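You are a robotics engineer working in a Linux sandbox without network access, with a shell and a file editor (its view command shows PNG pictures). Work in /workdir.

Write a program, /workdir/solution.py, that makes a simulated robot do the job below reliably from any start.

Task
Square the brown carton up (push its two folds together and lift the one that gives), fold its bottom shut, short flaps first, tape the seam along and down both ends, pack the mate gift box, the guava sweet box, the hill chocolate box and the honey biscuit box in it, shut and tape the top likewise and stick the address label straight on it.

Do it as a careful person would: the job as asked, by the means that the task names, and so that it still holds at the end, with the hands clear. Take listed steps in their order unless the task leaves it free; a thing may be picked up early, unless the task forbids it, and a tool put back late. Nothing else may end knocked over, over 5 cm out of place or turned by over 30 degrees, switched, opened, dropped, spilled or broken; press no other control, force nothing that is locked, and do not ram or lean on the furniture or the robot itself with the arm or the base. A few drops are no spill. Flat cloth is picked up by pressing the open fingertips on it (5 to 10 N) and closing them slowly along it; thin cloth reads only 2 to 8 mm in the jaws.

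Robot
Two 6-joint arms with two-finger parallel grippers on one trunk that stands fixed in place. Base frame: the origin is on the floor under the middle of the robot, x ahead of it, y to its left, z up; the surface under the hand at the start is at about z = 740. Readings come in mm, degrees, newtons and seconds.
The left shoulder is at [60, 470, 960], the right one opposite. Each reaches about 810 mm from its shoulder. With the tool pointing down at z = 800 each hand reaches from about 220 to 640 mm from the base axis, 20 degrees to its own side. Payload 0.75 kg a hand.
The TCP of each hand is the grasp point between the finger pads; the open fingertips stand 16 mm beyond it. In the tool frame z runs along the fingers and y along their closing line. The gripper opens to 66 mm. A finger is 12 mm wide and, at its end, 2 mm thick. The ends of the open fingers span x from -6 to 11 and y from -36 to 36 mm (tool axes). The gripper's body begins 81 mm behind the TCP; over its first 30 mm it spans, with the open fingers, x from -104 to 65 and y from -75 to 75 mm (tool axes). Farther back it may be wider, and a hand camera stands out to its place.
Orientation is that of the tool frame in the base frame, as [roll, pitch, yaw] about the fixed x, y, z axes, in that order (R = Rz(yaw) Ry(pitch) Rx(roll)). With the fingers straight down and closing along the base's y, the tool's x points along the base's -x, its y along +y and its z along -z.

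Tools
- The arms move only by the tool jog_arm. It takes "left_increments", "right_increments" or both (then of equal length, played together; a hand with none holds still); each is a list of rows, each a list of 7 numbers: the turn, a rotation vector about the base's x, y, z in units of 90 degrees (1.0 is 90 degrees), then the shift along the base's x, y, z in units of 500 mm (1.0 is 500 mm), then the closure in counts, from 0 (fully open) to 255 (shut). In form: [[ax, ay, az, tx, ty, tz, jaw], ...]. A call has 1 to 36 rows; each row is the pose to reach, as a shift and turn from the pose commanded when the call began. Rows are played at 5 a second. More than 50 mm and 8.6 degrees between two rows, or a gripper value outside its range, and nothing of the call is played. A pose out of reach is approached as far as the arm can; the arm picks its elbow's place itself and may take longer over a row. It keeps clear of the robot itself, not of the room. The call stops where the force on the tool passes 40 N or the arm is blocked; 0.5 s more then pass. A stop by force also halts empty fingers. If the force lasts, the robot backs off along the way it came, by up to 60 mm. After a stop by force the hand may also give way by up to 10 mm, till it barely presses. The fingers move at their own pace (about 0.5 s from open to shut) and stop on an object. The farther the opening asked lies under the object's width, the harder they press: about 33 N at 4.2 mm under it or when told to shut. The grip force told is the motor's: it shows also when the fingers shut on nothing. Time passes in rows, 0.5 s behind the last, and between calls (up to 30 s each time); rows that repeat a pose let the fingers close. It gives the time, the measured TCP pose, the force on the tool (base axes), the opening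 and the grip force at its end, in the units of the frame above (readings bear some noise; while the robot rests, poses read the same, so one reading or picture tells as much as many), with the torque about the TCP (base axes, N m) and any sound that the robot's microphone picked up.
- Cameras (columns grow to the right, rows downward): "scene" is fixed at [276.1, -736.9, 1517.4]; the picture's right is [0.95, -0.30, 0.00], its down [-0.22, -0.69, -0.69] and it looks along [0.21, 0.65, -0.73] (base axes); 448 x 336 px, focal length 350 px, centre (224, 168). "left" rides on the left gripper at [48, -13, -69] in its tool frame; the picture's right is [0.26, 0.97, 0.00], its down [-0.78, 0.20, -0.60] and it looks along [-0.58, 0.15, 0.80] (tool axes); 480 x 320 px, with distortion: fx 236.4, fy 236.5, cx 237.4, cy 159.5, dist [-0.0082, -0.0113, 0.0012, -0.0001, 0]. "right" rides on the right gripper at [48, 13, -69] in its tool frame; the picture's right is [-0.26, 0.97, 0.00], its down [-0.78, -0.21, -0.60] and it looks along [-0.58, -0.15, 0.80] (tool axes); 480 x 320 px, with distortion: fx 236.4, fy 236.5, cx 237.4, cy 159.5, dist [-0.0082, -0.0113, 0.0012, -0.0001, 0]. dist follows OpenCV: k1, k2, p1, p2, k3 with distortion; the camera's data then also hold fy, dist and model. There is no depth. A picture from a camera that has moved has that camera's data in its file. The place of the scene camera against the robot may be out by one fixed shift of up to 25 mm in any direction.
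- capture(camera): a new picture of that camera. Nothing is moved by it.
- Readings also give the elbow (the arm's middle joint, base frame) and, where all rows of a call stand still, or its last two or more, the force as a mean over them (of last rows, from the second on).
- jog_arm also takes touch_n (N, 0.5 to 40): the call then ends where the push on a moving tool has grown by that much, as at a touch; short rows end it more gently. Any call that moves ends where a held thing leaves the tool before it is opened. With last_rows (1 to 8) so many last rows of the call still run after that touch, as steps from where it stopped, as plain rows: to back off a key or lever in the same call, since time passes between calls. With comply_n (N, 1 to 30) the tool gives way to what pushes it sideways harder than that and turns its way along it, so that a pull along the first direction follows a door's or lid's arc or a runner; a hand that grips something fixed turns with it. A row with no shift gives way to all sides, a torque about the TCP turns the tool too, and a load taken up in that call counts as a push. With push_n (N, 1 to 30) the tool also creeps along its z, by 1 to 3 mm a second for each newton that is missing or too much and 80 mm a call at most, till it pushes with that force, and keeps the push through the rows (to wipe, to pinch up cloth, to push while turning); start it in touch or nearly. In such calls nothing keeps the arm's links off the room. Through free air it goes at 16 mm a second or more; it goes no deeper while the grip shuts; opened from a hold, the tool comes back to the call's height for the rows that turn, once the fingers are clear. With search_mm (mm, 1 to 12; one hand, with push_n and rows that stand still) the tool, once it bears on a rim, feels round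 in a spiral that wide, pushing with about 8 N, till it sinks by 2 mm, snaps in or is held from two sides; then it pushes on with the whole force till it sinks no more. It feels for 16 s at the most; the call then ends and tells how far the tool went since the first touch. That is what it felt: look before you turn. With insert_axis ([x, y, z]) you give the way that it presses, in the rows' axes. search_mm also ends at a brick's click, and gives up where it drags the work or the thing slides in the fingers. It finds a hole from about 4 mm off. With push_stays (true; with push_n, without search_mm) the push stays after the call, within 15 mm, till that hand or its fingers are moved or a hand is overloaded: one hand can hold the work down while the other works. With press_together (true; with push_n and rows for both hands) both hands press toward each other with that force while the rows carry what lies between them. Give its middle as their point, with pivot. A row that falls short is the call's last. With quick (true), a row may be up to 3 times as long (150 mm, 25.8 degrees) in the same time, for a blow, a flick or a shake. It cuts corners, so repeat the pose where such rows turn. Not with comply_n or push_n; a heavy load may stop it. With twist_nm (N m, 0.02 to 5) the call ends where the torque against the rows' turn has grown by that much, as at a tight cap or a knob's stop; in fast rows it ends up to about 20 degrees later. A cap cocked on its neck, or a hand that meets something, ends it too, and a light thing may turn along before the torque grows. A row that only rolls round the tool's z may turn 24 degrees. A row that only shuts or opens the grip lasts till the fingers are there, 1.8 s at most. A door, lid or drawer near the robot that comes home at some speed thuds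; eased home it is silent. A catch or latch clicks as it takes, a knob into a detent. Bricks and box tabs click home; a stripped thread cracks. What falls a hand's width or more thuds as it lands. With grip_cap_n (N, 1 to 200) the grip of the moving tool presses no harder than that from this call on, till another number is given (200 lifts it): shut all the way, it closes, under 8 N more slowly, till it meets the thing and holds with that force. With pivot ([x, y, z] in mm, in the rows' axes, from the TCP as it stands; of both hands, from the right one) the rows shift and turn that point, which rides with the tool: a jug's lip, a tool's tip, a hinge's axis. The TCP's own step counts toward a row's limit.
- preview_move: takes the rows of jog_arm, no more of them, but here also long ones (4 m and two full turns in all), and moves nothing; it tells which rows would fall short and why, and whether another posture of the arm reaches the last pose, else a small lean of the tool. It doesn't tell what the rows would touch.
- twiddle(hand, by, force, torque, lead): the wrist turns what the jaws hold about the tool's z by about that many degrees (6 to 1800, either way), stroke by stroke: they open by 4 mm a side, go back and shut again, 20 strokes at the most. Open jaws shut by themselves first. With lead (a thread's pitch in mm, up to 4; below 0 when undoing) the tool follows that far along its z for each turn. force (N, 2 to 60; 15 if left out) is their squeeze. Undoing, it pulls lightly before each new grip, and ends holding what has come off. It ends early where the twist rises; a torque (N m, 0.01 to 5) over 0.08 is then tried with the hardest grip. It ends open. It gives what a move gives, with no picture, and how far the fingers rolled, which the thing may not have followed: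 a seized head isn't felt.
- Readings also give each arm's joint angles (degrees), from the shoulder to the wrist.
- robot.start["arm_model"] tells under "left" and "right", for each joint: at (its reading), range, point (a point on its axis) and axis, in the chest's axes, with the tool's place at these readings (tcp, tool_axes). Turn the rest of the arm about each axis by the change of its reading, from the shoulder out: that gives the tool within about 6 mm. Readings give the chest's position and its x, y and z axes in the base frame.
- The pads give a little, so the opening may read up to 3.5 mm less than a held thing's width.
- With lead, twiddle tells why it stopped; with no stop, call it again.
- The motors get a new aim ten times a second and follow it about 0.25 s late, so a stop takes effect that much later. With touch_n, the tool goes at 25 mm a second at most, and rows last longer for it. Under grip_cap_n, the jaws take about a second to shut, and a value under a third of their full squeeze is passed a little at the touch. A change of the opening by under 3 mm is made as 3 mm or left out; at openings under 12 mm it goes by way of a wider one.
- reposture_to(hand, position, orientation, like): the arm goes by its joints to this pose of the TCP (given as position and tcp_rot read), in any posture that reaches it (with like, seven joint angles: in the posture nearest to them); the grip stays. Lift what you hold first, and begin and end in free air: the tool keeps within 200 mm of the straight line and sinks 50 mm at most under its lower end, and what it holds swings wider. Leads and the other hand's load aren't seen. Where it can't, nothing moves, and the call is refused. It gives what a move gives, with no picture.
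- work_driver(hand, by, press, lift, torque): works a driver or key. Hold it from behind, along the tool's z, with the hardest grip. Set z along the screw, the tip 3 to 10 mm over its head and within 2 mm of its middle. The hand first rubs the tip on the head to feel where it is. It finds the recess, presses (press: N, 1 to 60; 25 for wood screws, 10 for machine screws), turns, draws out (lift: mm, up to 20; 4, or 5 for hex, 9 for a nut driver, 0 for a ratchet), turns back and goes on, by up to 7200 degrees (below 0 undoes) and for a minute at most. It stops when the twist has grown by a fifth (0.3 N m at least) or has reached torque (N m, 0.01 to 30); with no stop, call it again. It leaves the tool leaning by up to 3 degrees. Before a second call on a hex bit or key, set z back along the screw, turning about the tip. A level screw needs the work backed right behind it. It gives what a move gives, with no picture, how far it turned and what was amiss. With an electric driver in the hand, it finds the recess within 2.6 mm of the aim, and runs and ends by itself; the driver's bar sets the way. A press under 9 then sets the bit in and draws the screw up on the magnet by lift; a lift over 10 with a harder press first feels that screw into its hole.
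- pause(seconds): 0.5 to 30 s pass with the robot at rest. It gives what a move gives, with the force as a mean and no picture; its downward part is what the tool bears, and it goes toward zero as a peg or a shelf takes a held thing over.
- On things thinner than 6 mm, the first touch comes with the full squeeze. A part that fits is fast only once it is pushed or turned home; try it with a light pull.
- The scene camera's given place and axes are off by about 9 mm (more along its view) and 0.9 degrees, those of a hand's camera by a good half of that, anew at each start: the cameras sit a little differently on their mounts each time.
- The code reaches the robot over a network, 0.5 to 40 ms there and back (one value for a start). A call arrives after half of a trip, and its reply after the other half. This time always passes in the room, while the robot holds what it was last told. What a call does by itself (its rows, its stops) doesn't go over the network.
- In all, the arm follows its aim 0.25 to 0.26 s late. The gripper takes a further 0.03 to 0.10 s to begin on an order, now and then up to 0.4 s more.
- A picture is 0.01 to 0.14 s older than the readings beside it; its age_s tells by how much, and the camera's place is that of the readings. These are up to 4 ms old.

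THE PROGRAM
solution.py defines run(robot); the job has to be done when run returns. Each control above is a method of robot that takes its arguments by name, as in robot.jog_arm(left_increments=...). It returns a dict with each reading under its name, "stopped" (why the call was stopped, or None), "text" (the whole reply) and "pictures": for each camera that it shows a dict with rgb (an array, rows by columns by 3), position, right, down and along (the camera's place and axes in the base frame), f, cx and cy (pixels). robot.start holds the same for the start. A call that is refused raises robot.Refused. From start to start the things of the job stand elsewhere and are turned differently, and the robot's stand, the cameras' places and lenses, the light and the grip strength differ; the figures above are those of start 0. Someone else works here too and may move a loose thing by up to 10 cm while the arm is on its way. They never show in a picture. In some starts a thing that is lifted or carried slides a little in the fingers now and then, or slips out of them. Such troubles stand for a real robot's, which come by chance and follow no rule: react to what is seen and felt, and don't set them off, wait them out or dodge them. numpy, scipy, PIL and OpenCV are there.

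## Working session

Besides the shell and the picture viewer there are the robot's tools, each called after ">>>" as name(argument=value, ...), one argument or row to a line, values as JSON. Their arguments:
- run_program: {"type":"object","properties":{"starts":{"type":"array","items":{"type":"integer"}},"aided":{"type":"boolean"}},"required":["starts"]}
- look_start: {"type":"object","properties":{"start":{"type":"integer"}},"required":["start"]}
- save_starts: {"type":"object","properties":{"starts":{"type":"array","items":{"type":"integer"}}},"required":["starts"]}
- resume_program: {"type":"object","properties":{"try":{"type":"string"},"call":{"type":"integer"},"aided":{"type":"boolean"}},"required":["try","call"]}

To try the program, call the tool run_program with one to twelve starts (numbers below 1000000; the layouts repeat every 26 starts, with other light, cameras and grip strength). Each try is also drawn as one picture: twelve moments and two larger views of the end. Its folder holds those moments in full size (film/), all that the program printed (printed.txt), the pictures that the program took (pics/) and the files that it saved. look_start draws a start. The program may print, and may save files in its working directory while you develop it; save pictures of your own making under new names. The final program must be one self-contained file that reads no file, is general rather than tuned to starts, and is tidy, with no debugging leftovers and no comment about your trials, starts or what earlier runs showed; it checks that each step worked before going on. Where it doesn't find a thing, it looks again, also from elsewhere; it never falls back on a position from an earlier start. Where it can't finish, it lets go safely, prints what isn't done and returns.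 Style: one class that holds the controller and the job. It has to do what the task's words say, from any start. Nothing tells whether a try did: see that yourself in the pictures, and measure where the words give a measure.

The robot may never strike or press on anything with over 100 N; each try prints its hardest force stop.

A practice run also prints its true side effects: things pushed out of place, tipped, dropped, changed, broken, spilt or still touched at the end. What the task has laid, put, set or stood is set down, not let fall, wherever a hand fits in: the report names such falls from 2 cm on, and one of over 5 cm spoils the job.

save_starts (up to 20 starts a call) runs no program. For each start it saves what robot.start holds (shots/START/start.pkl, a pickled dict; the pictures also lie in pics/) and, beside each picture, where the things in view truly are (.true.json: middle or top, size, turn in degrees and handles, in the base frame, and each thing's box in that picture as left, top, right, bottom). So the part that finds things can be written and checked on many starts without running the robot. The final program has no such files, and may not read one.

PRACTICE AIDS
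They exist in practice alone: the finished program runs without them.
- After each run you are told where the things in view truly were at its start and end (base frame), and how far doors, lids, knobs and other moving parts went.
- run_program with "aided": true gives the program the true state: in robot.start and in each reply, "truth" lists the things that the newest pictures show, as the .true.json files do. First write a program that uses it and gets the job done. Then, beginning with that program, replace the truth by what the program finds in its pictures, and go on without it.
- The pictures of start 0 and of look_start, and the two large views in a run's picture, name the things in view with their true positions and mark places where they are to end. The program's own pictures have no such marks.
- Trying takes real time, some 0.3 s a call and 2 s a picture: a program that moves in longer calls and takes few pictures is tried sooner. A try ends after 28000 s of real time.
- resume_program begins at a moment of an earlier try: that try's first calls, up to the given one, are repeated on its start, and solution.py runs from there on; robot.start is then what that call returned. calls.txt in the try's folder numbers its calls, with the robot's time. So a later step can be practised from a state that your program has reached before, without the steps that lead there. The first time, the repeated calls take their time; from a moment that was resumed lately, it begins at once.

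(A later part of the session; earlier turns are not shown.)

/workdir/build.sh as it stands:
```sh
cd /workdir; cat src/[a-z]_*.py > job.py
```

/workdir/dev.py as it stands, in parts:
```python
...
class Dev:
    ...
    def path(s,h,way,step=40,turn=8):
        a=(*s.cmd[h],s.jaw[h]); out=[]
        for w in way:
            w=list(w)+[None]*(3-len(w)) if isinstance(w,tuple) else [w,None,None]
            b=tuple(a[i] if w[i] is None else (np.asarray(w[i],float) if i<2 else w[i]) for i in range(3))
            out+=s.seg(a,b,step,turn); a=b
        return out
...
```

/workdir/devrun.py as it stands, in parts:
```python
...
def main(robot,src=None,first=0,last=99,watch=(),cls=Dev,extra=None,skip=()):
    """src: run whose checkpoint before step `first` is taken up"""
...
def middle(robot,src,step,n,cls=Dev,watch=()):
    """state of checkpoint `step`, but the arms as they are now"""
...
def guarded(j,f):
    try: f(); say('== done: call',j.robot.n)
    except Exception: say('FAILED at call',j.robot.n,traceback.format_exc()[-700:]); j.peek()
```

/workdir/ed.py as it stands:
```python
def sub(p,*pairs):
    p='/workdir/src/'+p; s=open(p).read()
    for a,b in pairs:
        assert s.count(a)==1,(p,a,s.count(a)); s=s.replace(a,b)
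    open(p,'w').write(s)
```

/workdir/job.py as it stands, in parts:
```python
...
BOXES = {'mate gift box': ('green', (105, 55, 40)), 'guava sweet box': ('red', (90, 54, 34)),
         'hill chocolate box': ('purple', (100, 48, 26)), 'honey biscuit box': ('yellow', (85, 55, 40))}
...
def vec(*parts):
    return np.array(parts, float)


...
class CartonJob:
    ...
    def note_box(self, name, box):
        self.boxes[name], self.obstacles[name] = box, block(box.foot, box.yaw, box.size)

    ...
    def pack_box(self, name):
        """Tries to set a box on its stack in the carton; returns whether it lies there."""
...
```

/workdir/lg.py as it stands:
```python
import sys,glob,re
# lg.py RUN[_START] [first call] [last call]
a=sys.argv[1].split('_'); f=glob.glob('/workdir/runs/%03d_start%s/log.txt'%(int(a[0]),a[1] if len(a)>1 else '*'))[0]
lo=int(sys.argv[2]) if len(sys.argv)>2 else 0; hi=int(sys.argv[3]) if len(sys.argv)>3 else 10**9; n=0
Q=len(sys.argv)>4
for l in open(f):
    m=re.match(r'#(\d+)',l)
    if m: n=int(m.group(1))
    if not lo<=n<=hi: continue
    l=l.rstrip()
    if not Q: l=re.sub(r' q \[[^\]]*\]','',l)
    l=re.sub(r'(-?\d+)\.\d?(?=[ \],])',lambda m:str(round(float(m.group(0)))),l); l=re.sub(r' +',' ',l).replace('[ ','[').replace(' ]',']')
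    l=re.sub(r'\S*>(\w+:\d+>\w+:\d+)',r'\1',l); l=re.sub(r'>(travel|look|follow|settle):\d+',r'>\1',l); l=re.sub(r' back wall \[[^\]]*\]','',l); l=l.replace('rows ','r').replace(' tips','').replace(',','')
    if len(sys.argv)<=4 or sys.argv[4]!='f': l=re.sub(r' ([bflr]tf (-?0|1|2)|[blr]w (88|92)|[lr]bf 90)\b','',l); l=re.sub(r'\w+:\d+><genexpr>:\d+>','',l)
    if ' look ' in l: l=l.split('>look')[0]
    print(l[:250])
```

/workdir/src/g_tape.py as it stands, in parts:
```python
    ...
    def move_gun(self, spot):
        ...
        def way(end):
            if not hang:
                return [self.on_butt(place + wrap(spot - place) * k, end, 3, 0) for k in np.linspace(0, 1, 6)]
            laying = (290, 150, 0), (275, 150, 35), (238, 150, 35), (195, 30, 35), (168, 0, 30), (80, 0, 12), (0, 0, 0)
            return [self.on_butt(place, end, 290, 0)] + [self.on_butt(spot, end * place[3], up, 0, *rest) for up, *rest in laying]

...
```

```bash
cd /workdir; python3 lg.py 99_6 160 214 | grep -v "see_boxes" | sed -E 's/front \[[^]]*\] [0-9]+ 90//; s/ [bf]bf 90//g; s/roller.*//' | cut -c1-170 | grep -v "^ T *$"
```

```text
#160 t248 put_gun:1474>bring_gun:1464 r2 | r [386 -464 1053] lag [0 1 2] F [-1 -1 -3] w 65.6
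 T  red [275 -592 767] 95 176
#161 t251 overview:1015>travel r10 | l [326 188 1116] lag [1 1 1] F [-5 3 -3] w 66 | r [328 -336 1112] lag [-1 1 0] F [-6 -1 -4] w 65.6
#162 look left overview:1016
#163 look right overview:1016
 fit see_carton:1255>find_card:1029 [361 -99 64 -1 90 90 90 90] -> [366 -91 65 -1 90 90 84 89] sd [1 0 0 1 8 8 3 3] agree 0.91
#164 t253 repose:531>travel r5 | r [356 -436 1044] lag [0 -2 0] F [-6 0 -3] w 65.6
 T  red [275 -592 767] 95 176
#165 look right search:831
 fit see_gun:1387>search:832><lambda>:1387>seek_gun:812 [279 -606 96] -> [278 -611 95] sd [2 1 1] agree 0.54
#166 t255 repose:531>travel r4 | r [362 -285 1042] lag [2 2 3] F [-7 -4 -3] w 65.6
#167 look right search:831
 fit see_gun:1387>search:832><lambda>:1387>seek_gun:812 [279 -606 96] -> [278 -611 95] sd [2 1 1] agree 0.54
#168 t257 repose:531>travel r6 | r [347 -589 1048] lag [4 0 -3] F [7 -3 2] w 65.6
 T  red [275 -592 767] 95 176
#169 look right search:831
 fit see_gun:1387>search:832><lambda>:1387>seek_gun:812 [279 -606 96] -> [276 -592 95] sd [2 2 1] agree 0.66
#170 t258 repose:531>travel r3 | r [254 -595 1045] lag [0 1 0] F [4 -2 2] w 65.6
 T  red [275 -592 767] 95 176
#171 look right search:831
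 fit see_gun:1387>search:832><lambda>:1387>seek_gun:812 [281 -595 90] -> [273 -595 96] sd [2 2 1] agree 0.93
#172 t260 move_gun:1402>travel r5 | r [266 -700 822] lag [2 -2 1] F [0 0 2] w 65.6
 P173  red [275 -592 767] 95 176
#174 t261 take_gun:1449>move_gun:1403 r5 | r [266 -700 755] lag [2 -1 -2] F [1 0 2] w 65.6
 P175  red [275 -592 767] 95 176
#176 t262 move_gun:1404>settle r1 | r [267 -703 751] lag [1 1 2] F [-3 4 3] w 65.6
 P177  red [275 -592 767] 95 176
#178 t265 take_gun:1449>move_gun:1405 r1 | r [268 -704 751] lag [0 2 2] F [-3 2 2] w 22.1
 P179  red [275 -593 767] 96 176
#180 t270 take_gun:1449>move_gun:1410 r23 | r [268 -701 1038] lag [0 -1 5] F [0 0 -7] w 21.8
 P181  red [284 -692 933] -100 88 
#182 t271 take_gun:1449>move_gun:1411 r1 | r [268 -701 1039] lag [-1 0 4] F [2 -1 -6] w 21.8
 P183  red [286 -693 934] -91 88 
#184 t275 move_gun:1412>travel r14 | r [437 -668 1040] lag [3 0 3] F [-8 3 -8] w 21.8
 P185  red [431 -648 935] 27 88 
#186 t277 take_gun:1449>move_gun:1414 r9 | r [446 -666 1022] lag [3 0 9] F [6 -5 -3] w 21.8
 P187  red [489 -637 927] 12 59 
#188 t278 take_gun:1449>move_gun:1414 r4 | r [447 -665 987] lag [2 -1 7] F [1 0 0] w 21.8
 P189  red [487 -638 891] 12 60 
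#190 t282 take_gun:1449>move_gun:1414 r13 | r [331 -687 951] lag [0 0 0] F [4 -5 -1] w 21.8
 P191  red [392 -656 868] 11 47 
#192 t283 take_gun:1449>move_gun:1414 r5 | r [300 -693 924] lag [1 -1 -1] F [0 0 3] w 21.8
 P193  red [374 -659 853] 11 38 
#194 t286 take_gun:1449>move_gun:1414 r10 | r [294 -696 833] lag [2 2 1] F [-5 4 0] w 21.8
 P195  red [391 -659 803] 11 14 
#196 t288 take_gun:1449>move_gun:1414 r9 | r [294 -699 763] lag [0 4 -10] F [-10 9 27] w 21.8
 P197  red [395 -660 773] 10 6 
#198 t289 take_gun:1449>move_gun:1417 r1 | r [293 -697 753] lag [0 2 0] F [-4 3 8] w 65.9
 P199  red [393 -661 769] 11 0
#200 t290 take_gun:1449>move_gun:1418 r3 | r [291 -692 833] lag [2 -3 0] F [-1 0 -3] w 65.9
 P201  red [393 -661 769] 11 0
#202 t294 see_gun:1385>travel r13 | r [356 -683 895] lag [0 0 1] F [4 -5 -2] w 65.9
 T  red [393 -661 769] 11 0
#203 look right see_gun:1386
 fit see_gun:1386>seek_gun:812 [399 -660 12] -> [390 -665 11] sd [1 0 0] agree 0.88
#204 t295 take_gun:1450>lift_gun:1425 r4 | r [348 -688 798] lag [3 -1 0] F [1 -1 3] w 56.0
 T  red [393 -661 769] 11 0
#205 t296 lift_gun:1426>settle r1 | r [350 -690 798] lag [1 1 0] F [-3 4 1] w 56.0
 T  red [393 -661 769] 11 0
#206 t297 take_gun:1450>lift_gun:1427 r3 | r [351 -690 756] lag [0 1 0] F [-2 2 3] w 56.0
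 T  red [393 -661 769] 11 0
#207 t299 take_gun:1450>lift_gun:1429 r1 | r [352 -691 756] lag [0 2 0] F [-2 3 3] w 21.8
 T  red [394 -662 769] 12 0
#208 t301 take_gun:1450>lift_gun:1430 r9 | r [349 -687 916] lag [2 -2 9] F [1 0 -9] w 21.8
 T  red [391 -659 916] 11 18
#209 t302 take_gun:1450>lift_gun:1431 r1 | r [350 -687 917] lag [1 -2 9] F [1 -1 -8] w 21.8
 T  red [391 -659 916] 11 17
#210 t303 bring_gun:1467>travel r3 | r [351 -684 881] lag [5 0 5] F [-1 -2 0] w 22 | l [328 188 1117] lag [-2 0 0] F [-1 0 -1] w 65.9
 T  red [393 -656 880] 11 18 
#211 t304 put_gun:1475 r2 | r [351 -683 829] lag [4 -1 2] F [0 -2 -1] w 21.8
 T  red [393 -654 828] 11 17 
#212 t306 put_gun:1477 r8 | r [353 -684 757] lag [2 0 -1] F [-4 2 7] w 21.8
 T  red [396 -656 769] 10 0 
#213 t307 put_gun:1479 r1 | r [353 -684 756] lag [2 0 0] F [-2 1 4] w 55.7
 T  red [396 -656 769] 10 0
#214 t309 put_gun:1480 r5 | r [353 -680 862] lag [2 -4 4] F [0 1 -4] w 55.7
 T  red [396 -656 769] 10 0
== done: call 214
```

```bash
cd /workdir; PYTHONPATH=. python3 - <<'E'
from ed import sub
sub('g_tape.py',("(80, 0, 12), (0, 0, 0)","(80, 0, 12), (5, 0, 0)"))
E
sh build.sh; cat > solution.py <<'E'
import sys; sys.path.insert(0,'/workdir'); from devrun import *
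def run(robot):
    j=middle(robot,98,8,223,Dev,('drag_box',)); j.robot.more='hill'
    j.packed=['mate gift box','guava sweet box']
    for n in j.packed: j.obstacles.pop(n)
    j.note_box('hill chocolate box',SimpleNamespace(foot=vec(399,99,740),yaw=153,size=BOXES['hill chocolate box'][1]))
    def f():
        for name in list(BOXES)[2:]:
            say(name,any(j.pack_box(name) for _ in range(6))); j.packed.append(name)
    guarded(j,f)
E
```

```text
(no output)
```

>>> resume_program(
  try="098_start9",
  call=223,
  aided=true,
)

```text
start 9: the program ran to its end; ended at 379 s after 38 calls; force stops 0; side effects: none; picture: runs/100_start9/film.png
truly, at the start (base frame, mm): brown carton middle [395.0, -171.0, 742.0], turned -76.0 degrees; mate gift box middle [264.0, 30.0, 760.0], turned 23.0 degrees; brown carton inside top [352.0, -182.0, 828.0], turned -76.0 degrees; guava sweet box middle [378.0, 274.0, 757.0], turned -16.0 degrees; hill chocolate box middle [397.0, 36.0, 753.0], turned 12.0 degrees; honey biscuit box middle [369.0, 173.0, 760.0], turned -35.0 degrees; address label middle [549.0, 110.0, 815.0], turned -85.0 degrees; brown carton left wall middle [387.0, -137.0, 749.0], turned to 2.0 degrees (shut 90.0, open 0.0); brown carton left bottom flap middle [300.0, -158.0, 749.0], turned to 0.0 degrees (shut 90.0, open 0.0); brown carton front bottom flap middle [304.0, -193.0, 742.0], turned to 0.0 degrees (shut 90.0, open 0.0); brown carton left top flap middle [474.0, -116.0, 749.0], turned to 0.0 degrees (shut 90.0, open 0.0); brown carton back wall middle [435.0, -337.0, 752.0], turned to 178.0 degrees (shut 90.0, open 0.0); brown carton front top flap middle [486.0, -149.0, 742.0], turned to 0.0 degrees (shut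 90.0, open 0.0); brown carton back bottom flap middle [344.0, -359.0, 752.0], turned to 0.0 degrees (shut 90.0, open 0.0); brown carton back top flap middle [526.0, -314.0, 752.0], turned to 0.0 degrees (shut 90.0, open 0.0); label feeder middle [575.0, 112.0, 777.0], turned -85.0 degrees
truly, at the end (base frame, mm): brown carton middle [368.0, 55.0, 792.0], turned -5.0 degrees; mate gift box middle [410.0, -37.0, 768.0], turned -6.0 degrees; guava sweet box middle [303.0, -23.0, 765.0], turned -6.0 degrees; hill chocolate box middle [408.0, -35.0, 800.0], turned 174.0 degrees; honey biscuit box middle [298.0, -22.0, 802.0], turned 173.0 degrees; address label middle [549.0, 110.0, 815.0], turned -85.0 degrees; brown carton left top flap middle [242.0, -21.0, 883.0], turned to 0.0 degrees (shut 90.0, open 0.0); brown carton front top flap middle [368.0, 56.0, 886.0], turned to -0.2 degrees (shut 90.0, open 0.0); brown carton back top flap middle [359.0, -118.0, 887.0], turned to 0.1 degrees (shut 90.0, open 0.0); brown carton right top flap middle [485.0, -42.0, 883.0], turned to 0.3 degrees (shut 90.0, open 0.0); brown carton left wall middle [242.0, -21.0, 793.0], turned to 87.8 degrees (shut 90.0, open 0.0); brown carton back wall middle [359.0, -118.0, 793.0], turned to 92.2 degrees (shut 90.0, open 0.0); brown carton left bottom flap middle [285.0, -24.0, 746.0], turned to 89.7 degrees (shut 90.0, open 0.0); brown carton front bottom flap middle [364.0, 12.0, 742.0], turned to 89.9 degrees (shut 90.0, open 0.0); brown carton back bottom flap middle [363.0, -76.0, 742.0], turned to 89.7 degrees (shut 90.0, open 0.0); brown carton right wall middle [485.0, -42.0, 793.0], turned to 87.8 degrees (shut 90.0, open 0.0)
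truly, parts that move: brown carton left wall turns from 90 (shut) to 0 (open) degrees: 2 at the start, 2 to 135 on the way, 87.8 at the end; brown carton left bottom flap turns from 90 (shut) to 0 (open) degrees: 0 at the start, -0.8 to 104.2 on the way, 89.7 at the end; brown carton front bottom flap turns from 90 (shut) to 0 (open) degrees: 0 at the start, -3 to 90 on the way, 89.9 at the end; brown carton left top flap turns from 90 (shut) to 0 (open) degrees: 0 at the start, 0 to 0 on the way, 0 at the end; brown carton back wall turns from 90 (shut) to 0 (open) degrees: 178 at the start, 45 to 178 on the way, 92.2 at the end; brown carton front top flap turns from 90 (shut) to 0 (open) degrees: 0 at the start, -0.6 to 2.6 on the way, -0.2 at the end; brown carton back bottom flap turns from 90 (shut) to 0 (open) degrees: 0 at the start, -2.8 to 89.7 on the way, 89.7 at the end; brown carton back top flap turns from 90 (shut) to 0 (open) degrees: 0 at the start, -0.9 to 7.7 on the way, 0.1 at the end
hill chocolate box True
honey biscuit box True
== done: call 261
```

```bash
cd /workdir; python3 lg.py 100_9 224 262 | grep -v "see_boxes" | sed -E 's/ [bf]bf 90//g; s/roller.*//' | cut -c1-170 | grep -v "^ T *$" | head -50
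```

```text
#224 t337 drag_box:990>travel r7 | l [384 128 814] lag [-1 -1 3] F [0 0 3] w 65.8
 P225 front [368 55 792] -5 90 hill [391 99 753] 156 0
#226 t339 pack_box:1665>drag_box:991 r4 | l [384 127 764] lag [-1 0 1] F [-1 2 2] w 65.8
 P227 front [368 55 792] -5 90 hill [391 99 753] 156 0
#228 t340 drag_box:992>feel_down:460 r2 | l [384 127 761] lag [-1 0 0] F [0 0 3] w 65.8
 P229 front [368 55 792] -5 90 hill [391 99 753] 156 0
#230 t341 drag_box:992>feel_down:460 r2 | l [384 126 758] lag [-1 0 -1] F [-1 2 6] w 65.5
 P231 front [368 55 792] -5 90 hill [391 98 753] 156 0
#232 t342 drag_box:992>feel_down:460 r2 | l [385 125 758] lag [-2 2 -4] F [-2 2 8] w 65.5
 P233 front [368 55 792] -5 90 hill [392 97 753] 156 0
#234 t344 pack_box:1665>drag_box:994 r10 | l [341 202 758] lag [-4 5 -6] F [3 -4 3] w 66.1
 P235 front [368 55 792] -5 90 hill [349 174 753] 156 0
#236 t345 pack_box:1665>drag_box:995 r3 | l [342 201 815] lag [-1 -1 2] F [0 2 -4] w 65.8
 P237 front [368 55 792] -5 90 hill [348 174 753] 156 0
#238 t347 repose:531>travel r7 | l [355 195 1046] lag [-2 0 -1] F [-6 6 -4] w 65.8
 P239 front [368 55 792] -5 90 hill [348 174 753] 156 0
#240 look left search:831
 fit seek:890>seek_box:766 [356 176 740 160] -> [356 177 739 156] sd [1 1 1 1] agree 0.97
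#241 t349 take_box:902>travel r7 | l [292 206 826] lag [-1 0 2] F [3 -4 -3] w 65.8
 T front [368 55 792] -5 90 hill [348 174 753] 156 0
#242 look left take_box:903
 fit take_box:903>seek_box:766 [356 177 740 156] -> [355 176 739 156] sd [1 0 1 0] agree 0.89
#243 t351 pack_box:1669>take_box:913 r3 | l [338 182 778] lag [1 0 1] F [-3 3 3] w 65.8
 T front [368 55 792] -5 90 hill [348 174 753] 156 0
#244 t352 pack_box:1669>take_box:915 r3 | l [354 175 747] lag [1 0 1] F [-3 2 3] w 65.8
 T front [368 55 792] -5 90 hill [348 174 753] 156 0
#245 t353 pack_box:1669>take_box:917 r1 | l [355 175 746] lag [0 0 2] F [-3 3 3] w 47.6
 T front [368 55 792] -5 90 hill [348 173 753] 156 0
#246 t356 pack_box:1674>travel r11 | l [418 -33 954] lag [1 2 4] F [-1 4 -2] w 47.6
 T front [368 55 792] -5 90 hill [408 -35 961] 173 1
#247 t358 pack_box:1676 r6 | l [418 -31 846] lag [1 1 2] F [1 -2 1] w 47.6
 T front [368 55 792] -5 90 hill [408 -34 852] 174 1
#248 t359 pack_box:1678 r5 | l [418 -32 794] lag [0 1 -2] F [-1 1 6] w 47.6
 T front [368 55 793] -5 90 hill [408 -35 800] 174 0
#249 t360 pack_box:1681>put_box:937 r1 | l [418 -33 792] lag [0 2 0] F [1 -1 3] w 65.8
 T front [368 55 792] -5 90 hill [408 -35 800] 174 0
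#250 t362 pack_box:1682 r7 | l [418 -33 956] lag [1 2 2] F [-1 0 -3] w 65.8
 T front [368 55 792] -5 90 hill [408 -35 800] 174 0
hill chocolate box True
#251 t364 take_box:902>travel r8 | l [498 258 866] lag [-2 -2 2] F [8 -4 -2] w 65.8
 T front [368 55 792] -5 90 hill [408 -35 800] 174 0
#252 look left take_box:903
 fit take_box:903>seek_box:766 [495 255 740 75] -> [495 259 743 74] sd [0 0 1 0] agree 1.00
#253 t366 pack_box:1669>take_box:913 r3 | l [501 277 799] lag [-1 1 -1] F [2 0 2] w 65.8
 T front [368 55 792] -5 90 hill [408 -35 800] 174 0
#254 t367 pack_box:1669>take_box:915 r3 | l [502 277 762] lag [-2 -1 0] F [2 0 2] w 65.8
 T front [368 55 792] -5 90 hill [408 -35 800] 174 0
#255 t368 pack_box:1669>take_box:917 r1 | l [500 276 760] lag [0 0 2] F [1 0 4] w 52.8
 T front [368 55 792] -5 90 hill [408 -35 800] 174 0
#256 t371 pack_box:1674>travel r14 | l [324 -25 971] lag [1 1 2] F [-6 10 -4] w 52.5
```

```bash
cd /workdir; cat > solution.py <<'E'
import sys; sys.path.insert(0,'/workdir'); from devrun import *
def run(robot): main(robot)
E
sh build.sh; cp job.py job_101.py; rm -rf src_101; cp -r src src_101
```

```text
(no output)
```

>>> run_program(
  starts=[26,27,30,31,36,39,40,41,43,44,46,47],
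  aided=true,
)

```text
start 26: the program ran to its end; ended at 540 s after 328 calls; force stops 0; side effects: none; picture: runs/101_start26/film.png
truly, at the start (base frame, mm): brown carton middle [420.0, -165.0, 742.0], turned -90.0 degrees; mate gift box middle [330.0, 25.0, 760.0], turned 0.0 degrees; brown carton inside top [375.0, -165.0, 828.0], turned -90.0 degrees; guava sweet box middle [326.0, 167.0, 757.0], turned 131.0 degrees; hill chocolate box middle [481.0, 93.0, 753.0], turned -162.0 degrees; honey biscuit box middle [497.0, 194.0, 760.0], turned -89.0 degrees; address label middle [590.0, 80.0, 815.0], turned -90.0 degrees; brown carton front bottom flap middle [326.0, -165.0, 742.0], turned to 0.0 degrees (shut 90.0, open 0.0); brown carton left bottom flap middle [330.0, -130.0, 749.0], turned to 0.0 degrees (shut 90.0, open 0.0); brown carton left wall middle [420.0, -130.0, 749.0], turned to 2.0 degrees (shut 90.0, open 0.0); brown carton back bottom flap middle [326.0, -335.0, 752.0], turned to 0.0 degrees (shut 90.0, open 0.0); brown carton back wall middle [420.0, -335.0, 752.0], turned to 178.0 degrees (shut 90.0, open 0.0); brown carton right bottom flap middle [330.0, -370.0, 745.0], turned to -0.0 degrees (shut 90.0, open 0.0); brown carton right wall middle [420.0, -370.0, 745.0], turned to 2.0 degrees (shut 90.0, open 0.0); brown carton front top flap middle [514.0, -165.0, 742.0], turned to 0.0 degrees (shut 90.0, open 0.0); brown carton left top flap middle [510.0, -130.0, 749.0], turned to 0.0 degrees (shut 90.0, open 0.0)
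truly, at the end (base frame, mm): brown carton middle [417.0, -9.0, 792.0], turned -20.0 degrees; address label middle [403.0, -46.0, 845.0], turned -109.0 degrees; brown carton back top flap middle [380.0, -134.0, 843.0], turned to 90.2 degrees (shut 90.0, open 0.0); brown carton back wall middle [365.0, -174.0, 792.0], turned to 92.2 degrees (shut 90.0, open 0.0); brown carton front top flap middle [403.0, -49.0, 843.0], turned to 90.2 degrees (shut 90.0, open 0.0); brown carton left top flap middle [318.0, -64.0, 839.0], turned to 90.0 degrees (shut 90.0, open 0.0); brown carton right top flap middle [465.0, -119.0, 839.0], turned to 90.0 degrees (shut 90.0, open 0.0); brown carton left wall middle [276.0, -51.0, 792.0], turned to 87.8 degrees (shut 90.0, open 0.0); brown carton right wall middle [506.0, -132.0, 792.0], turned to 87.8 degrees (shut 90.0, open 0.0)
truly, parts that move: brown carton front bottom flap turns from 90 (shut) to 0 (open) degrees: 0 at the start, -5.5 to 90.3 on the way, 90 at the end; brown carton left bottom flap turns from 90 (shut) to 0 (open) degrees: 0 at the start, 0 to 98.1 on the way, 89.7 at the end; brown carton left wall turns from 90 (shut) to 0 (open) degrees: 2 at the start, 2 to 135 on the way, 87.8 at the end; brown carton back bottom flap turns from 90 (shut) to 0 (open) degrees: 0 at the start, -4.9 to 90.3 on the way, 90 at the end; brown carton back wall turns from 90 (shut) to 0 (open) degrees: 178 at the start, 45 to 178 on the way, 92.2 at the end; brown carton right bottom flap turns from 90 (shut) to 0 (open) degrees: -0 at the start, -0.5 to 109.5 on the way, 89.7 at the end; brown carton right wall turns from 90 (shut) to 0 (open) degrees: 2 at the start, 2 to 135 on the way, 87.8 at the end; brown carton front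 top flap turns from 90 (shut) to 0 (open) degrees: 0 at the start, -0.1 to 90.3 on the way, 90.2 at the end
== step 0 find the things: call 0, sim 0, wall 0
== step 1 make room: call 15, sim 11, wall 41
== step 2 square the carton up: call 43, sim 50, wall 149
== step 3 stand it up: call 76, sim 97, wall 316
== step 4 fold the short bottom flaps: call 87, sim 118, wall 385
== step 5 fold the long bottom flaps: call 100, sim 134, wall 452
== step 6 tape the bottom: call 110, sim 160, wall 542
== step 7 turn it over: call 153, sim 250, wall 877
== step 8 pack the boxes: call 185, sim 291, wall 1052
== step 9 fold the short top flaps: call 235, sim 367, wall 1270
== step 10 fold the long top flaps: call 248, sim 383, wall 1332
== step 11 tape the top: call 257, sim 408, wall 1428
== step 12 stick the label on: call 301, sim 500, wall 1725
== end: call 328, sim 540, wall 1840 {'jog_arm': 1752, 'capture': 59, 'reposture_to': 11}

start 27: the program ran to its end; ended at 408 s after 238 calls; force stops 1, the hardest at 44 N; side effects: none; picture: runs/101_start27/film.png
truly, at the start (base frame, mm): mate gift box middle [477.0, 21.0, 760.0], turned -14.0 degrees; brown carton inside top [284.0, -176.0, 828.0], turned -99.0 degrees; guava sweet box middle [274.0, 159.0, 757.0], turned 28.0 degrees; hill chocolate box middle [513.0, 188.0, 753.0], turned 13.0 degrees; honey biscuit box middle [391.0, 173.0, 760.0], turned -62.0 degrees; address label middle [603.0, 21.0, 815.0], turned -103.0 degrees; brown carton left wall middle [334.0, -148.0, 749.0], turned to 2.0 degrees (shut 90.0, open 0.0); brown carton left bottom flap middle [245.0, -134.0, 749.0], turned to 0.0 degrees (shut 90.0, open 0.0); brown carton front bottom flap middle [236.0, -169.0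, 742.0], turned to 0.0 degrees (shut 90.0, open 0.0); brown carton left top flap middle [423.0, -162.0, 749.0], turned to 0.0 degrees (shut 90.0, open 0.0); brown carton front top flap middle [421.0, -197.0, 742.0], turned to 0.0 degrees (shut 90.0, open 0.0); brown carton back wall middle [303.0, -351.0, 752.0], turned to 178.0 degrees (shut 90.0, open 0.0); brown carton back bottom flap middle [210.0, -336.0, 752.0], turned to 0.0 degrees (shut 90.0, open 0.0); green perch middle [365.0, 870.0, 761.0], turned 0.0 degrees; brown carton back top flap middle [396.0, -365.0, 752.0], turned to 0.0 degrees (shut 90.0, open 0.0); green perch middle [365.0, 940.0, 761.0], turned 0.0 degrees
truly, at the end (base frame, mm): brown carton middle [408.0, -19.0, 876.0], turned 155.0 degrees; mate gift box middle [331.0, 297.0, 760.0], turned -120.0 degrees; brown carton inside top [372.0, -97.0, 921.0], turned 155.0 degrees; guava sweet box middle [274.0, 159.0, 757.0], turned 28.0 degrees; hill chocolate box middle [509.0, 167.0, 753.0], turned 90.0 degrees; honey biscuit box middle [401.0, 210.0, 760.0], turned -90.0 degrees; address label middle [603.0, 21.0, 815.0], turned -103.0 degrees; brown carton back bottom flap middle [348.0, -134.0, 927.0], turned to 90.0 degrees (shut 90.0, open 0.0); brown carton back wall middle [330.0, -174.0, 876.0], turned to 92.3 degrees (shut 90.0, open 0.0); brown carton left bottom flap middle [441.0, -128.0, 923.0], turned to 89.7 degrees (shut 90.0, open 0.0); brown carton front bottom flap middle [390.0, -58.0, 927.0], turned to 90.0 degrees (shut 90.0, open 0.0); brown carton right bottom flap middle [297.0, -65.0, 923.0], turned to 89.7 degrees (shut 90.0, open 0.0); brown carton left wall middle [480.0, -147.0, 876.0], turned to 87.7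 degrees (shut 90.0, open 0.0); brown carton right wall middle [258.0, -45.0, 876.0], turned to 87.7 degrees (shut 90.0, open 0.0); brown carton back top flap middle [330.0, -172.0, 783.0], turned to 2.3 degrees (shut 90.0, open 0.0); brown carton left top flap middle [480.0, -147.0, 787.0], turned to 0.0 degrees (shut 90.0, open 0.0)
truly, parts that move: brown carton left wall turns from 90 (shut) to 0 (open) degrees: 2 at the start, 2 to 135 on the way, 87.7 at the end; brown carton left bottom flap turns from 90 (shut) to 0 (open) degrees: 0 at the start, -0.3 to 106.3 on the way, 89.7 at the end; brown carton front bottom flap turns from 90 (shut) to 0 (open) degrees: 0 at the start, -1.9 to 90.1 on the way, 90 at the end; brown carton left top flap turns from 90 (shut) to 0 (open) degrees: 0 at the start, 0 to 0 on the way, 0 at the end; brown carton front top flap turns from 90 (shut) to 0 (open) degrees: 0 at the start, -0.5 to 1.6 on the way, 1.6 at the end; brown carton back wall turns from 90 (shut) to 0 (open) degrees: 178 at the start, 45 to 178 on the way, 92.3 at the end; brown carton back bottom flap turns from 90 (shut) to 0 (open) degrees: 0 at the start, -3.1 to 90 on the way, 90 at the end; brown carton back top flap turns from 90 (shut) to 0 (open) degrees: 0 at the start, -0.4 to 8.6 on the way, 2.3 at the end
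== step 0 find the things: call 0, sim 0, wall 0
== step 1 make room: call 15, sim 11, wall 45
== step 2 square the carton up: call 50, sim 63, wall 190
== step 3 stand it up: call 97, sim 125, wall 407
== step 4 fold the short bottom flaps: call 108, sim 147, wall 481
== step 5 fold the long bottom flaps: call 121, sim 163, wall 545
== step 6 tape the bottom: call 131, sim 189, wall 638
FAILED at call 237                                                                                                                                                                   ~~~~~~~~~~~^^
  File "/workdir/job.py", line 1767, in <lambda>
    (f'fold the long {side} flaps', self.fold_long_flaps), (f'tape the {side}', lambda: self.tape(tab))]
                                                                                        ~~~~~~~~~^^^^^
  File "/workdir/devrun.py", line 59, in tape
    try: super().tape(tab)
         ~~~~~~~~~~~~^^^^^
  File "/workdir/job.py", line 1605, in tape
    raise RuntimeError('the tape does not lie all along the seam')
RuntimeError: the tape does not lie all along the seam

start 30: the program ran to its end; ended at 363 s after 242 calls; force stops 0; side effects: none; picture: runs/101_start30/film.png
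truly, at the start (base frame, mm): brown carton middle [335.0, -196.0, 742.0], turned -101.0 degrees; mate gift box middle [294.0, 30.0, 760.0], turned 0.0 degrees; brown carton inside top [292.0, -187.0, 828.0], turned -101.0 degrees; guava sweet box middle [277.0, 142.0, 757.0], turned -92.0 degrees; hill chocolate box middle [454.0, 35.0, 753.0], turned 64.0 degrees; honey biscuit box middle [406.0, 173.0, 760.0], turned -2.0 degrees; address label middle [565.0, 43.0, 815.0], turned -102.0 degrees; brown carton back top flap middle [394.0, -381.0, 752.0], turned to 0.0 degrees (shut 90.0, open 0.0); brown carton front top flap middle [428.0, -214.0, 742.0], turned to 0.0 degrees (shut 90.0, open 0.0); brown carton back wall middle [302.0, -362.0, 752.0], turned to 178.0 degrees (shut 90.0, open 0.0); leaflet middle [649.0, -264.0, 873.0], turned -92.0 degrees; brown carton left top flap middle [431.0, -179.0, 749.0], turned to 0.0 degrees (shut 90.0, open 0.0); brown carton left wall middle [342.0, -161.0, 749.0], turned to 2.0 degrees (shut 90.0, open 0.0); brown carton back bottom flap middle [210.0, -344.0, 752.0], turned to 0.0 degrees (shut 90.0, open 0.0); brown carton front bottom flap middle [243.0, -177.0, 742.0], turned to 0.0 degrees (shut 90.0, open 0.0); brown carton left bottom flap middle [254.0, -143.0, 749.0], turned to 0.0 degrees (shut 90.0, open 0.0)
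truly, at the end (base frame, mm): brown carton middle [366.0, 64.0, 792.0], turned -4.0 degrees; mate gift box middle [346.0, 308.0, 786.0], turned 92.0 degrees; brown carton inside top [359.0, -23.0, 748.0], turned -4.0 degrees; guava sweet box middle [282.0, 171.0, 757.0], turned -89.0 degrees; hill chocolate box middle [509.0, 199.0, 753.0], turned 106.0 degrees; honey biscuit box middle [347.0, 234.0, 760.0], turned 104.0 degrees; address label middle [565.0, 43.0, 815.0], turned -102.0 degrees; brown carton front top flap middle [366.0, 63.0, 886.0], turned to 0.8 degrees (shut 90.0, open 0.0); brown carton back top flap middle [359.0, -109.0, 886.0], turned to 1.0 degrees (shut 90.0, open 0.0); brown carton left top flap middle [241.0, -14.0, 882.0], turned to 0.0 degrees (shut 90.0, open 0.0); brown carton back wall middle [359.0, -110.0, 792.0], turned to 92.2 degrees (shut 90.0, open 0.0); brown carton right top flap middle [483.0, -32.0, 882.0], turned to 1.1 degrees (shut 90.0, open 0.0); brown carton front bottom flap middle [363.0, 21.0, 742.0], turned to 90.2 degrees (shut 90.0, open 0.0); leaflet middle [649.0, -264.0, 873.0], turned -92.0 degrees; brown carton left wall middle [241.0, -14.0, 792.0], turned to 87.8 degrees (shut 90.0, open 0.0)
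truly, parts that move: brown carton back top flap turns from 90 (shut) to 0 (open) degrees: 0 at the start, 0 to 5.2 on the way, 1 at the end; brown carton front top flap turns from 90 (shut) to 0 (open) degrees: 0 at the start, -0.1 to 1.8 on the way, 0.8 at the end; brown carton back wall turns from 90 (shut) to 0 (open) degrees: 178 at the start, 45 to 178 on the way, 92.2 at the end; brown carton left top flap turns from 90 (shut) to 0 (open) degrees: 0 at the start, 0 to 0 on the way, 0 at the end; brown carton left wall turns from 90 (shut) to 0 (open) degrees: 2 at the start, 2 to 135 on the way, 87.8 at the end; brown carton back bottom flap turns from 90 (shut) to 0 (open) degrees: 0 at the start, -5 to 90.3 on the way, 90.1 at the end; brown carton front bottom flap turns from 90 (shut) to 0 (open) degrees: 0 at the start, -5.2 to 90.3 on the way, 90.2 at the end; brown carton left bottom flap turns from 90 (shut) to 0 (open) degrees: 0 at the start, 0 to 99.1 on the way, 89.9 at the end
== step 0 find the things: call 0, sim 0, wall 0
== step 1 make room: call 15, sim 10, wall 43
== step 2 square the carton up: call 54, sim 65, wall 214
== step 3 stand it up: call 91, sim 117, wall 414
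== step 4 fold the short bottom flaps: call 102, sim 138, wall 489
== step 5 fold the long bottom flaps: call 115, sim 154, wall 556
== step 6 tape the bottom: call 124, sim 180, wall 652
== step 7 turn it over: call 185, sim 294, wall 1097
== step 8 pack the boxes: call 217, sim 336, wall 1300
FAILED at call 241 Traceback (most recent call last):
  File "/workdir/devrun.py", line 87, in main
    check(k); link.more={1:'box',2:'box',8:'box',12:'address'}.get(k); say('== step %d %s: call %d, sim %.0f, wall %.0f'%(k,steps[k][0],link.n,j.now['time_s'],time.time()-t0)); steps[k][1]()
                                                                                                                                                                                 ~~~~~~~~~~~^^
  File "/workdir/job.py", line 1688, in pack
    raise RuntimeError(f'the {name} is not to be packed')
RuntimeError: the mate gift box is not to be packed

start 31: the program ran to its end; ended at 519 s after 313 calls; force stops 0; side effects: none; picture: runs/101_start31/film.png
truly, at the start (base frame, mm): brown carton middle [379.0, -136.0, 742.0], turned -87.0 degrees; mate gift box middle [461.0, 54.0, 760.0], turned 5.0 degrees; brown carton inside top [335.0, -138.0, 828.0], turned -87.0 degrees; guava sweet box middle [477.0, 296.0, 757.0], turned -6.0 degrees; hill chocolate box middle [331.0, 128.0, 753.0], turned 149.0 degrees; honey biscuit box middle [307.0, 262.0, 760.0], turned 112.0 degrees; address label middle [641.0, 112.0, 815.0], turned -60.0 degrees; brown carton left bottom flap middle [288.0, -105.0, 749.0], turned to 0.0 degrees (shut 90.0, open 0.0); brown carton front bottom flap middle [286.0, -140.0, 742.0], turned to 0.0 degrees (shut 90.0, open 0.0); brown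 carton left wall middle [378.0, -101.0, 749.0], turned to 2.0 degrees (shut 90.0, open 0.0); label feeder middle [663.0, 125.0, 777.0], turned -60.0 degrees; brown carton left top flap middle [468.0, -97.0, 749.0], turned to 0.0 degrees (shut 90.0, open 0.0); brown carton back bottom flap middle [293.0, -310.0, 752.0], turned to 0.0 degrees (shut 90.0, open 0.0); brown carton front top flap middle [473.0, -132.0, 742.0], turned to 0.0 degrees (shut 90.0, open 0.0); brown carton back wall middle [387.0, -306.0, 752.0], turned to 178.0 degrees (shut 90.0, open 0.0); brown carton back top flap middle [481.0, -302.0, 752.0], turned to 0.0 degrees (shut 90.0, open 0.0)
truly, at the end (base frame, mm): brown carton middle [405.0, 4.0, 792.0], turned -21.0 degrees; address label middle [394.0, -31.0, 845.0], turned -112.0 degrees; brown carton back top flap middle [365.0, -120.0, 843.0], turned to 90.0 degrees (shut 90.0, open 0.0); brown carton back wall middle [349.0, -161.0, 792.0], turned to 92.2 degrees (shut 90.0, open 0.0); brown carton front top flap middle [390.0, -37.0, 843.0], turned to 90.2 degrees (shut 90.0, open 0.0); brown carton right top flap middle [450.0, -108.0, 839.0], turned to 89.9 degrees (shut 90.0, open 0.0); brown carton left top flap middle [304.0, -49.0, 839.0], turned to 89.9 degrees (shut 90.0, open 0.0); brown carton left wall middle [263.0, -36.0, 792.0], turned to 87.8 degrees (shut 90.0, open 0.0); brown carton right wall middle [491.0, -122.0, 792.0], turned to 87.8 degrees (shut 90.0, open 0.0); red tape gun middle [444.0, -568.0, 769.0], turned 18.0 degrees
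truly, parts that move: brown carton left bottom flap turns from 90 (shut) to 0 (open) degrees: 0 at the start, 0 to 102.8 on the way, 89.7 at the end; brown carton front bottom flap turns from 90 (shut) to 0 (open) degrees: 0 at the start, -3.8 to 90.3 on the way, 90 at the end; brown carton left wall turns from 90 (shut) to 0 (open) degrees: 2 at the start, 2 to 135 on the way, 87.8 at the end; brown carton left top flap turns from 90 (shut) to 0 (open) degrees: 0 at the start, -0.5 to 101.8 on the way, 89.9 at the end; brown carton back bottom flap turns from 90 (shut) to 0 (open) degrees: 0 at the start, -4.1 to 90 on the way, 90 at the end; brown carton front top flap turns from 90 (shut) to 0 (open) degrees: 0 at the start, -0.2 to 90.3 on the way, 90.2 at the end; brown carton back wall turns from 90 (shut) to 0 (open) degrees: 178 at the start, 45 to 178 on the way, 92.2 at the end; brown carton back top flap turns from 90 (shut) to 0 (open) degrees: 0 at the start, -0.5 to 90.1 on the way, 90 at the end
== step 0 find the things: call 0, sim 0, wall 0
== step 1 make room: call 15, sim 11, wall 44
== step 2 square the carton up: call 35, sim 40, wall 133
== step 3 stand it up: call 58, sim 74, wall 273
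== step 4 fold the short bottom flaps: call 70, sim 96, wall 353
== step 5 fold the long bottom flaps: call 83, sim 112, wall 428
== step 6 tape the bottom: call 92, sim 137, wall 529
== step 7 turn it over: call 137, sim 231, wall 902
== step 8 pack the boxes: call 169, sim 272, wall 1088
== step 9 fold the short top flaps: call 219, sim 345, wall 1317
== step 10 fold the long top flaps: call 232, sim 362, wall 1385
== step 11 tape the top: call 242, sim 388, wall 1494
== step 12 stick the label on: call 287, sim 479, wall 1807
== end: call 313, sim 518, wall 1925 {'jog_arm': 1836, 'capture': 59, 'reposture_to': 11}

start 36: the program ran to its end; ended at 628 s after 393 calls; force stops 0; side effects: none; picture: runs/101_start36/film.png
truly, at the start (base frame, mm): brown carton middle [377.0, -176.0, 742.0], turned -60.0 degrees; mate gift box middle [276.0, 67.0, 760.0], turned 119.0 degrees; brown carton inside top [338.0, -198.0, 828.0], turned -60.0 degrees; guava sweet box middle [387.0, 202.0, 757.0], turned 169.0 degrees; hill chocolate box middle [590.0, -94.0, 753.0], turned -45.0 degrees; honey biscuit box middle [415.0, 88.0, 760.0], turned -10.0 degrees; address label middle [577.0, 72.0, 815.0], turned -71.0 degrees; brown carton back wall middle [461.0, -323.0, 752.0], turned to 178.0 degrees (shut 90.0, open 0.0); brown carton front bottom flap middle [295.0, -223.0, 742.0], turned to 0.0 degrees (shut 90.0, open 0.0); brown carton left wall middle [359.0, -145.0, 749.0], turned to 2.0 degrees (shut 90.0, open 0.0); brown carton back bottom flap middle [379.0, -370.0, 752.0], turned to 0.0 degrees (shut 90.0, open 0.0); brown carton left bottom flap middle [281.0, -190.0, 749.0], turned to 0.0 degrees (shut 90.0, open 0.0); brown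 carton right bottom flap middle [400.0, -399.0, 745.0], turned to -0.0 degrees (shut 90.0, open 0.0); brown carton front top flap middle [458.0, -129.0, 742.0], turned to 0.0 degrees (shut 90.0, open 0.0); brown carton back top flap middle [542.0, -277.0, 752.0], turned to 0.0 degrees (shut 90.0, open 0.0); brown carton left top flap middle [437.0, -101.0, 749.0], turned to 0.0 degrees (shut 90.0, open 0.0)
truly, at the end (base frame, mm): brown carton middle [415.0, -8.0, 792.0], turned -21.0 degrees; address label middle [400.0, -45.0, 845.0], turned -112.0 degrees; brown carton back top flap middle [374.0, -131.0, 843.0], turned to 90.2 degrees (shut 90.0, open 0.0); brown carton back wall middle [358.0, -172.0, 792.0], turned to 92.2 degrees (shut 90.0, open 0.0); brown carton front top flap middle [400.0, -48.0, 843.0], turned to 90.2 degrees (shut 90.0, open 0.0); brown carton right top flap middle [459.0, -120.0, 839.0], turned to 90.0 degrees (shut 90.0, open 0.0); brown carton left top flap middle [314.0, -59.0, 839.0], turned to 90.0 degrees (shut 90.0, open 0.0); brown carton left wall middle [273.0, -45.0, 792.0], turned to 87.8 degrees (shut 90.0, open 0.0); brown carton right wall middle [500.0, -134.0, 792.0], turned to 87.8 degrees (shut 90.0, open 0.0)
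truly, parts that move: brown carton back wall turns from 90 (shut) to 0 (open) degrees: 178 at the start, 45 to 178 on the way, 92.2 at the end; brown carton front bottom flap turns from 90 (shut) to 0 (open) degrees: 0 at the start, -4.6 to 90.1 on the way, 90 at the end; brown carton left wall turns from 90 (shut) to 0 (open) degrees: 2 at the start, 2 to 135 on the way, 87.8 at the end; brown carton back bottom flap turns from 90 (shut) to 0 (open) degrees: 0 at the start, -4.9 to 90.1 on the way, 90 at the end; brown carton left bottom flap turns from 90 (shut) to 0 (open) degrees: 0 at the start, -0.1 to 100.7 on the way, 89.7 at the end; brown carton right bottom flap turns from 90 (shut) to 0 (open) degrees: -0 at the start, -0.1 to 103.7 on the way, 89.7 at the end; brown carton front top flap turns from 90 (shut) to 0 (open) degrees: 0 at the start, -0.5 to 90.3 on the way, 90.2 at the end; brown carton back top flap turns from 90 (shut) to 0 (open) degrees: 0 at the start, 0 to 90.3 on the way, 90.2 at the end
== step 0 find the things: call 0, sim 0, wall 0
== step 1 make room: call 15, sim 10, wall 43
== step 2 square the carton up: call 55, sim 72, wall 214
== step 3 stand it up: call 123, sim 163, wall 518
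== step 4 fold the short bottom flaps: call 134, sim 184, wall 586
== step 5 fold the long bottom flaps: call 147, sim 200, wall 647
== step 6 tape the bottom: call 157, sim 227, wall 744
== step 7 turn it over: call 223, sim 346, wall 1147
== step 8 pack the boxes: call 255, sim 388, wall 1323
== step 9 fold the short top flaps: call 301, sim 457, wall 1497
== step 10 fold the long top flaps: call 314, sim 473, wall 1553
== step 11 tape the top: call 324, sim 499, wall 1654
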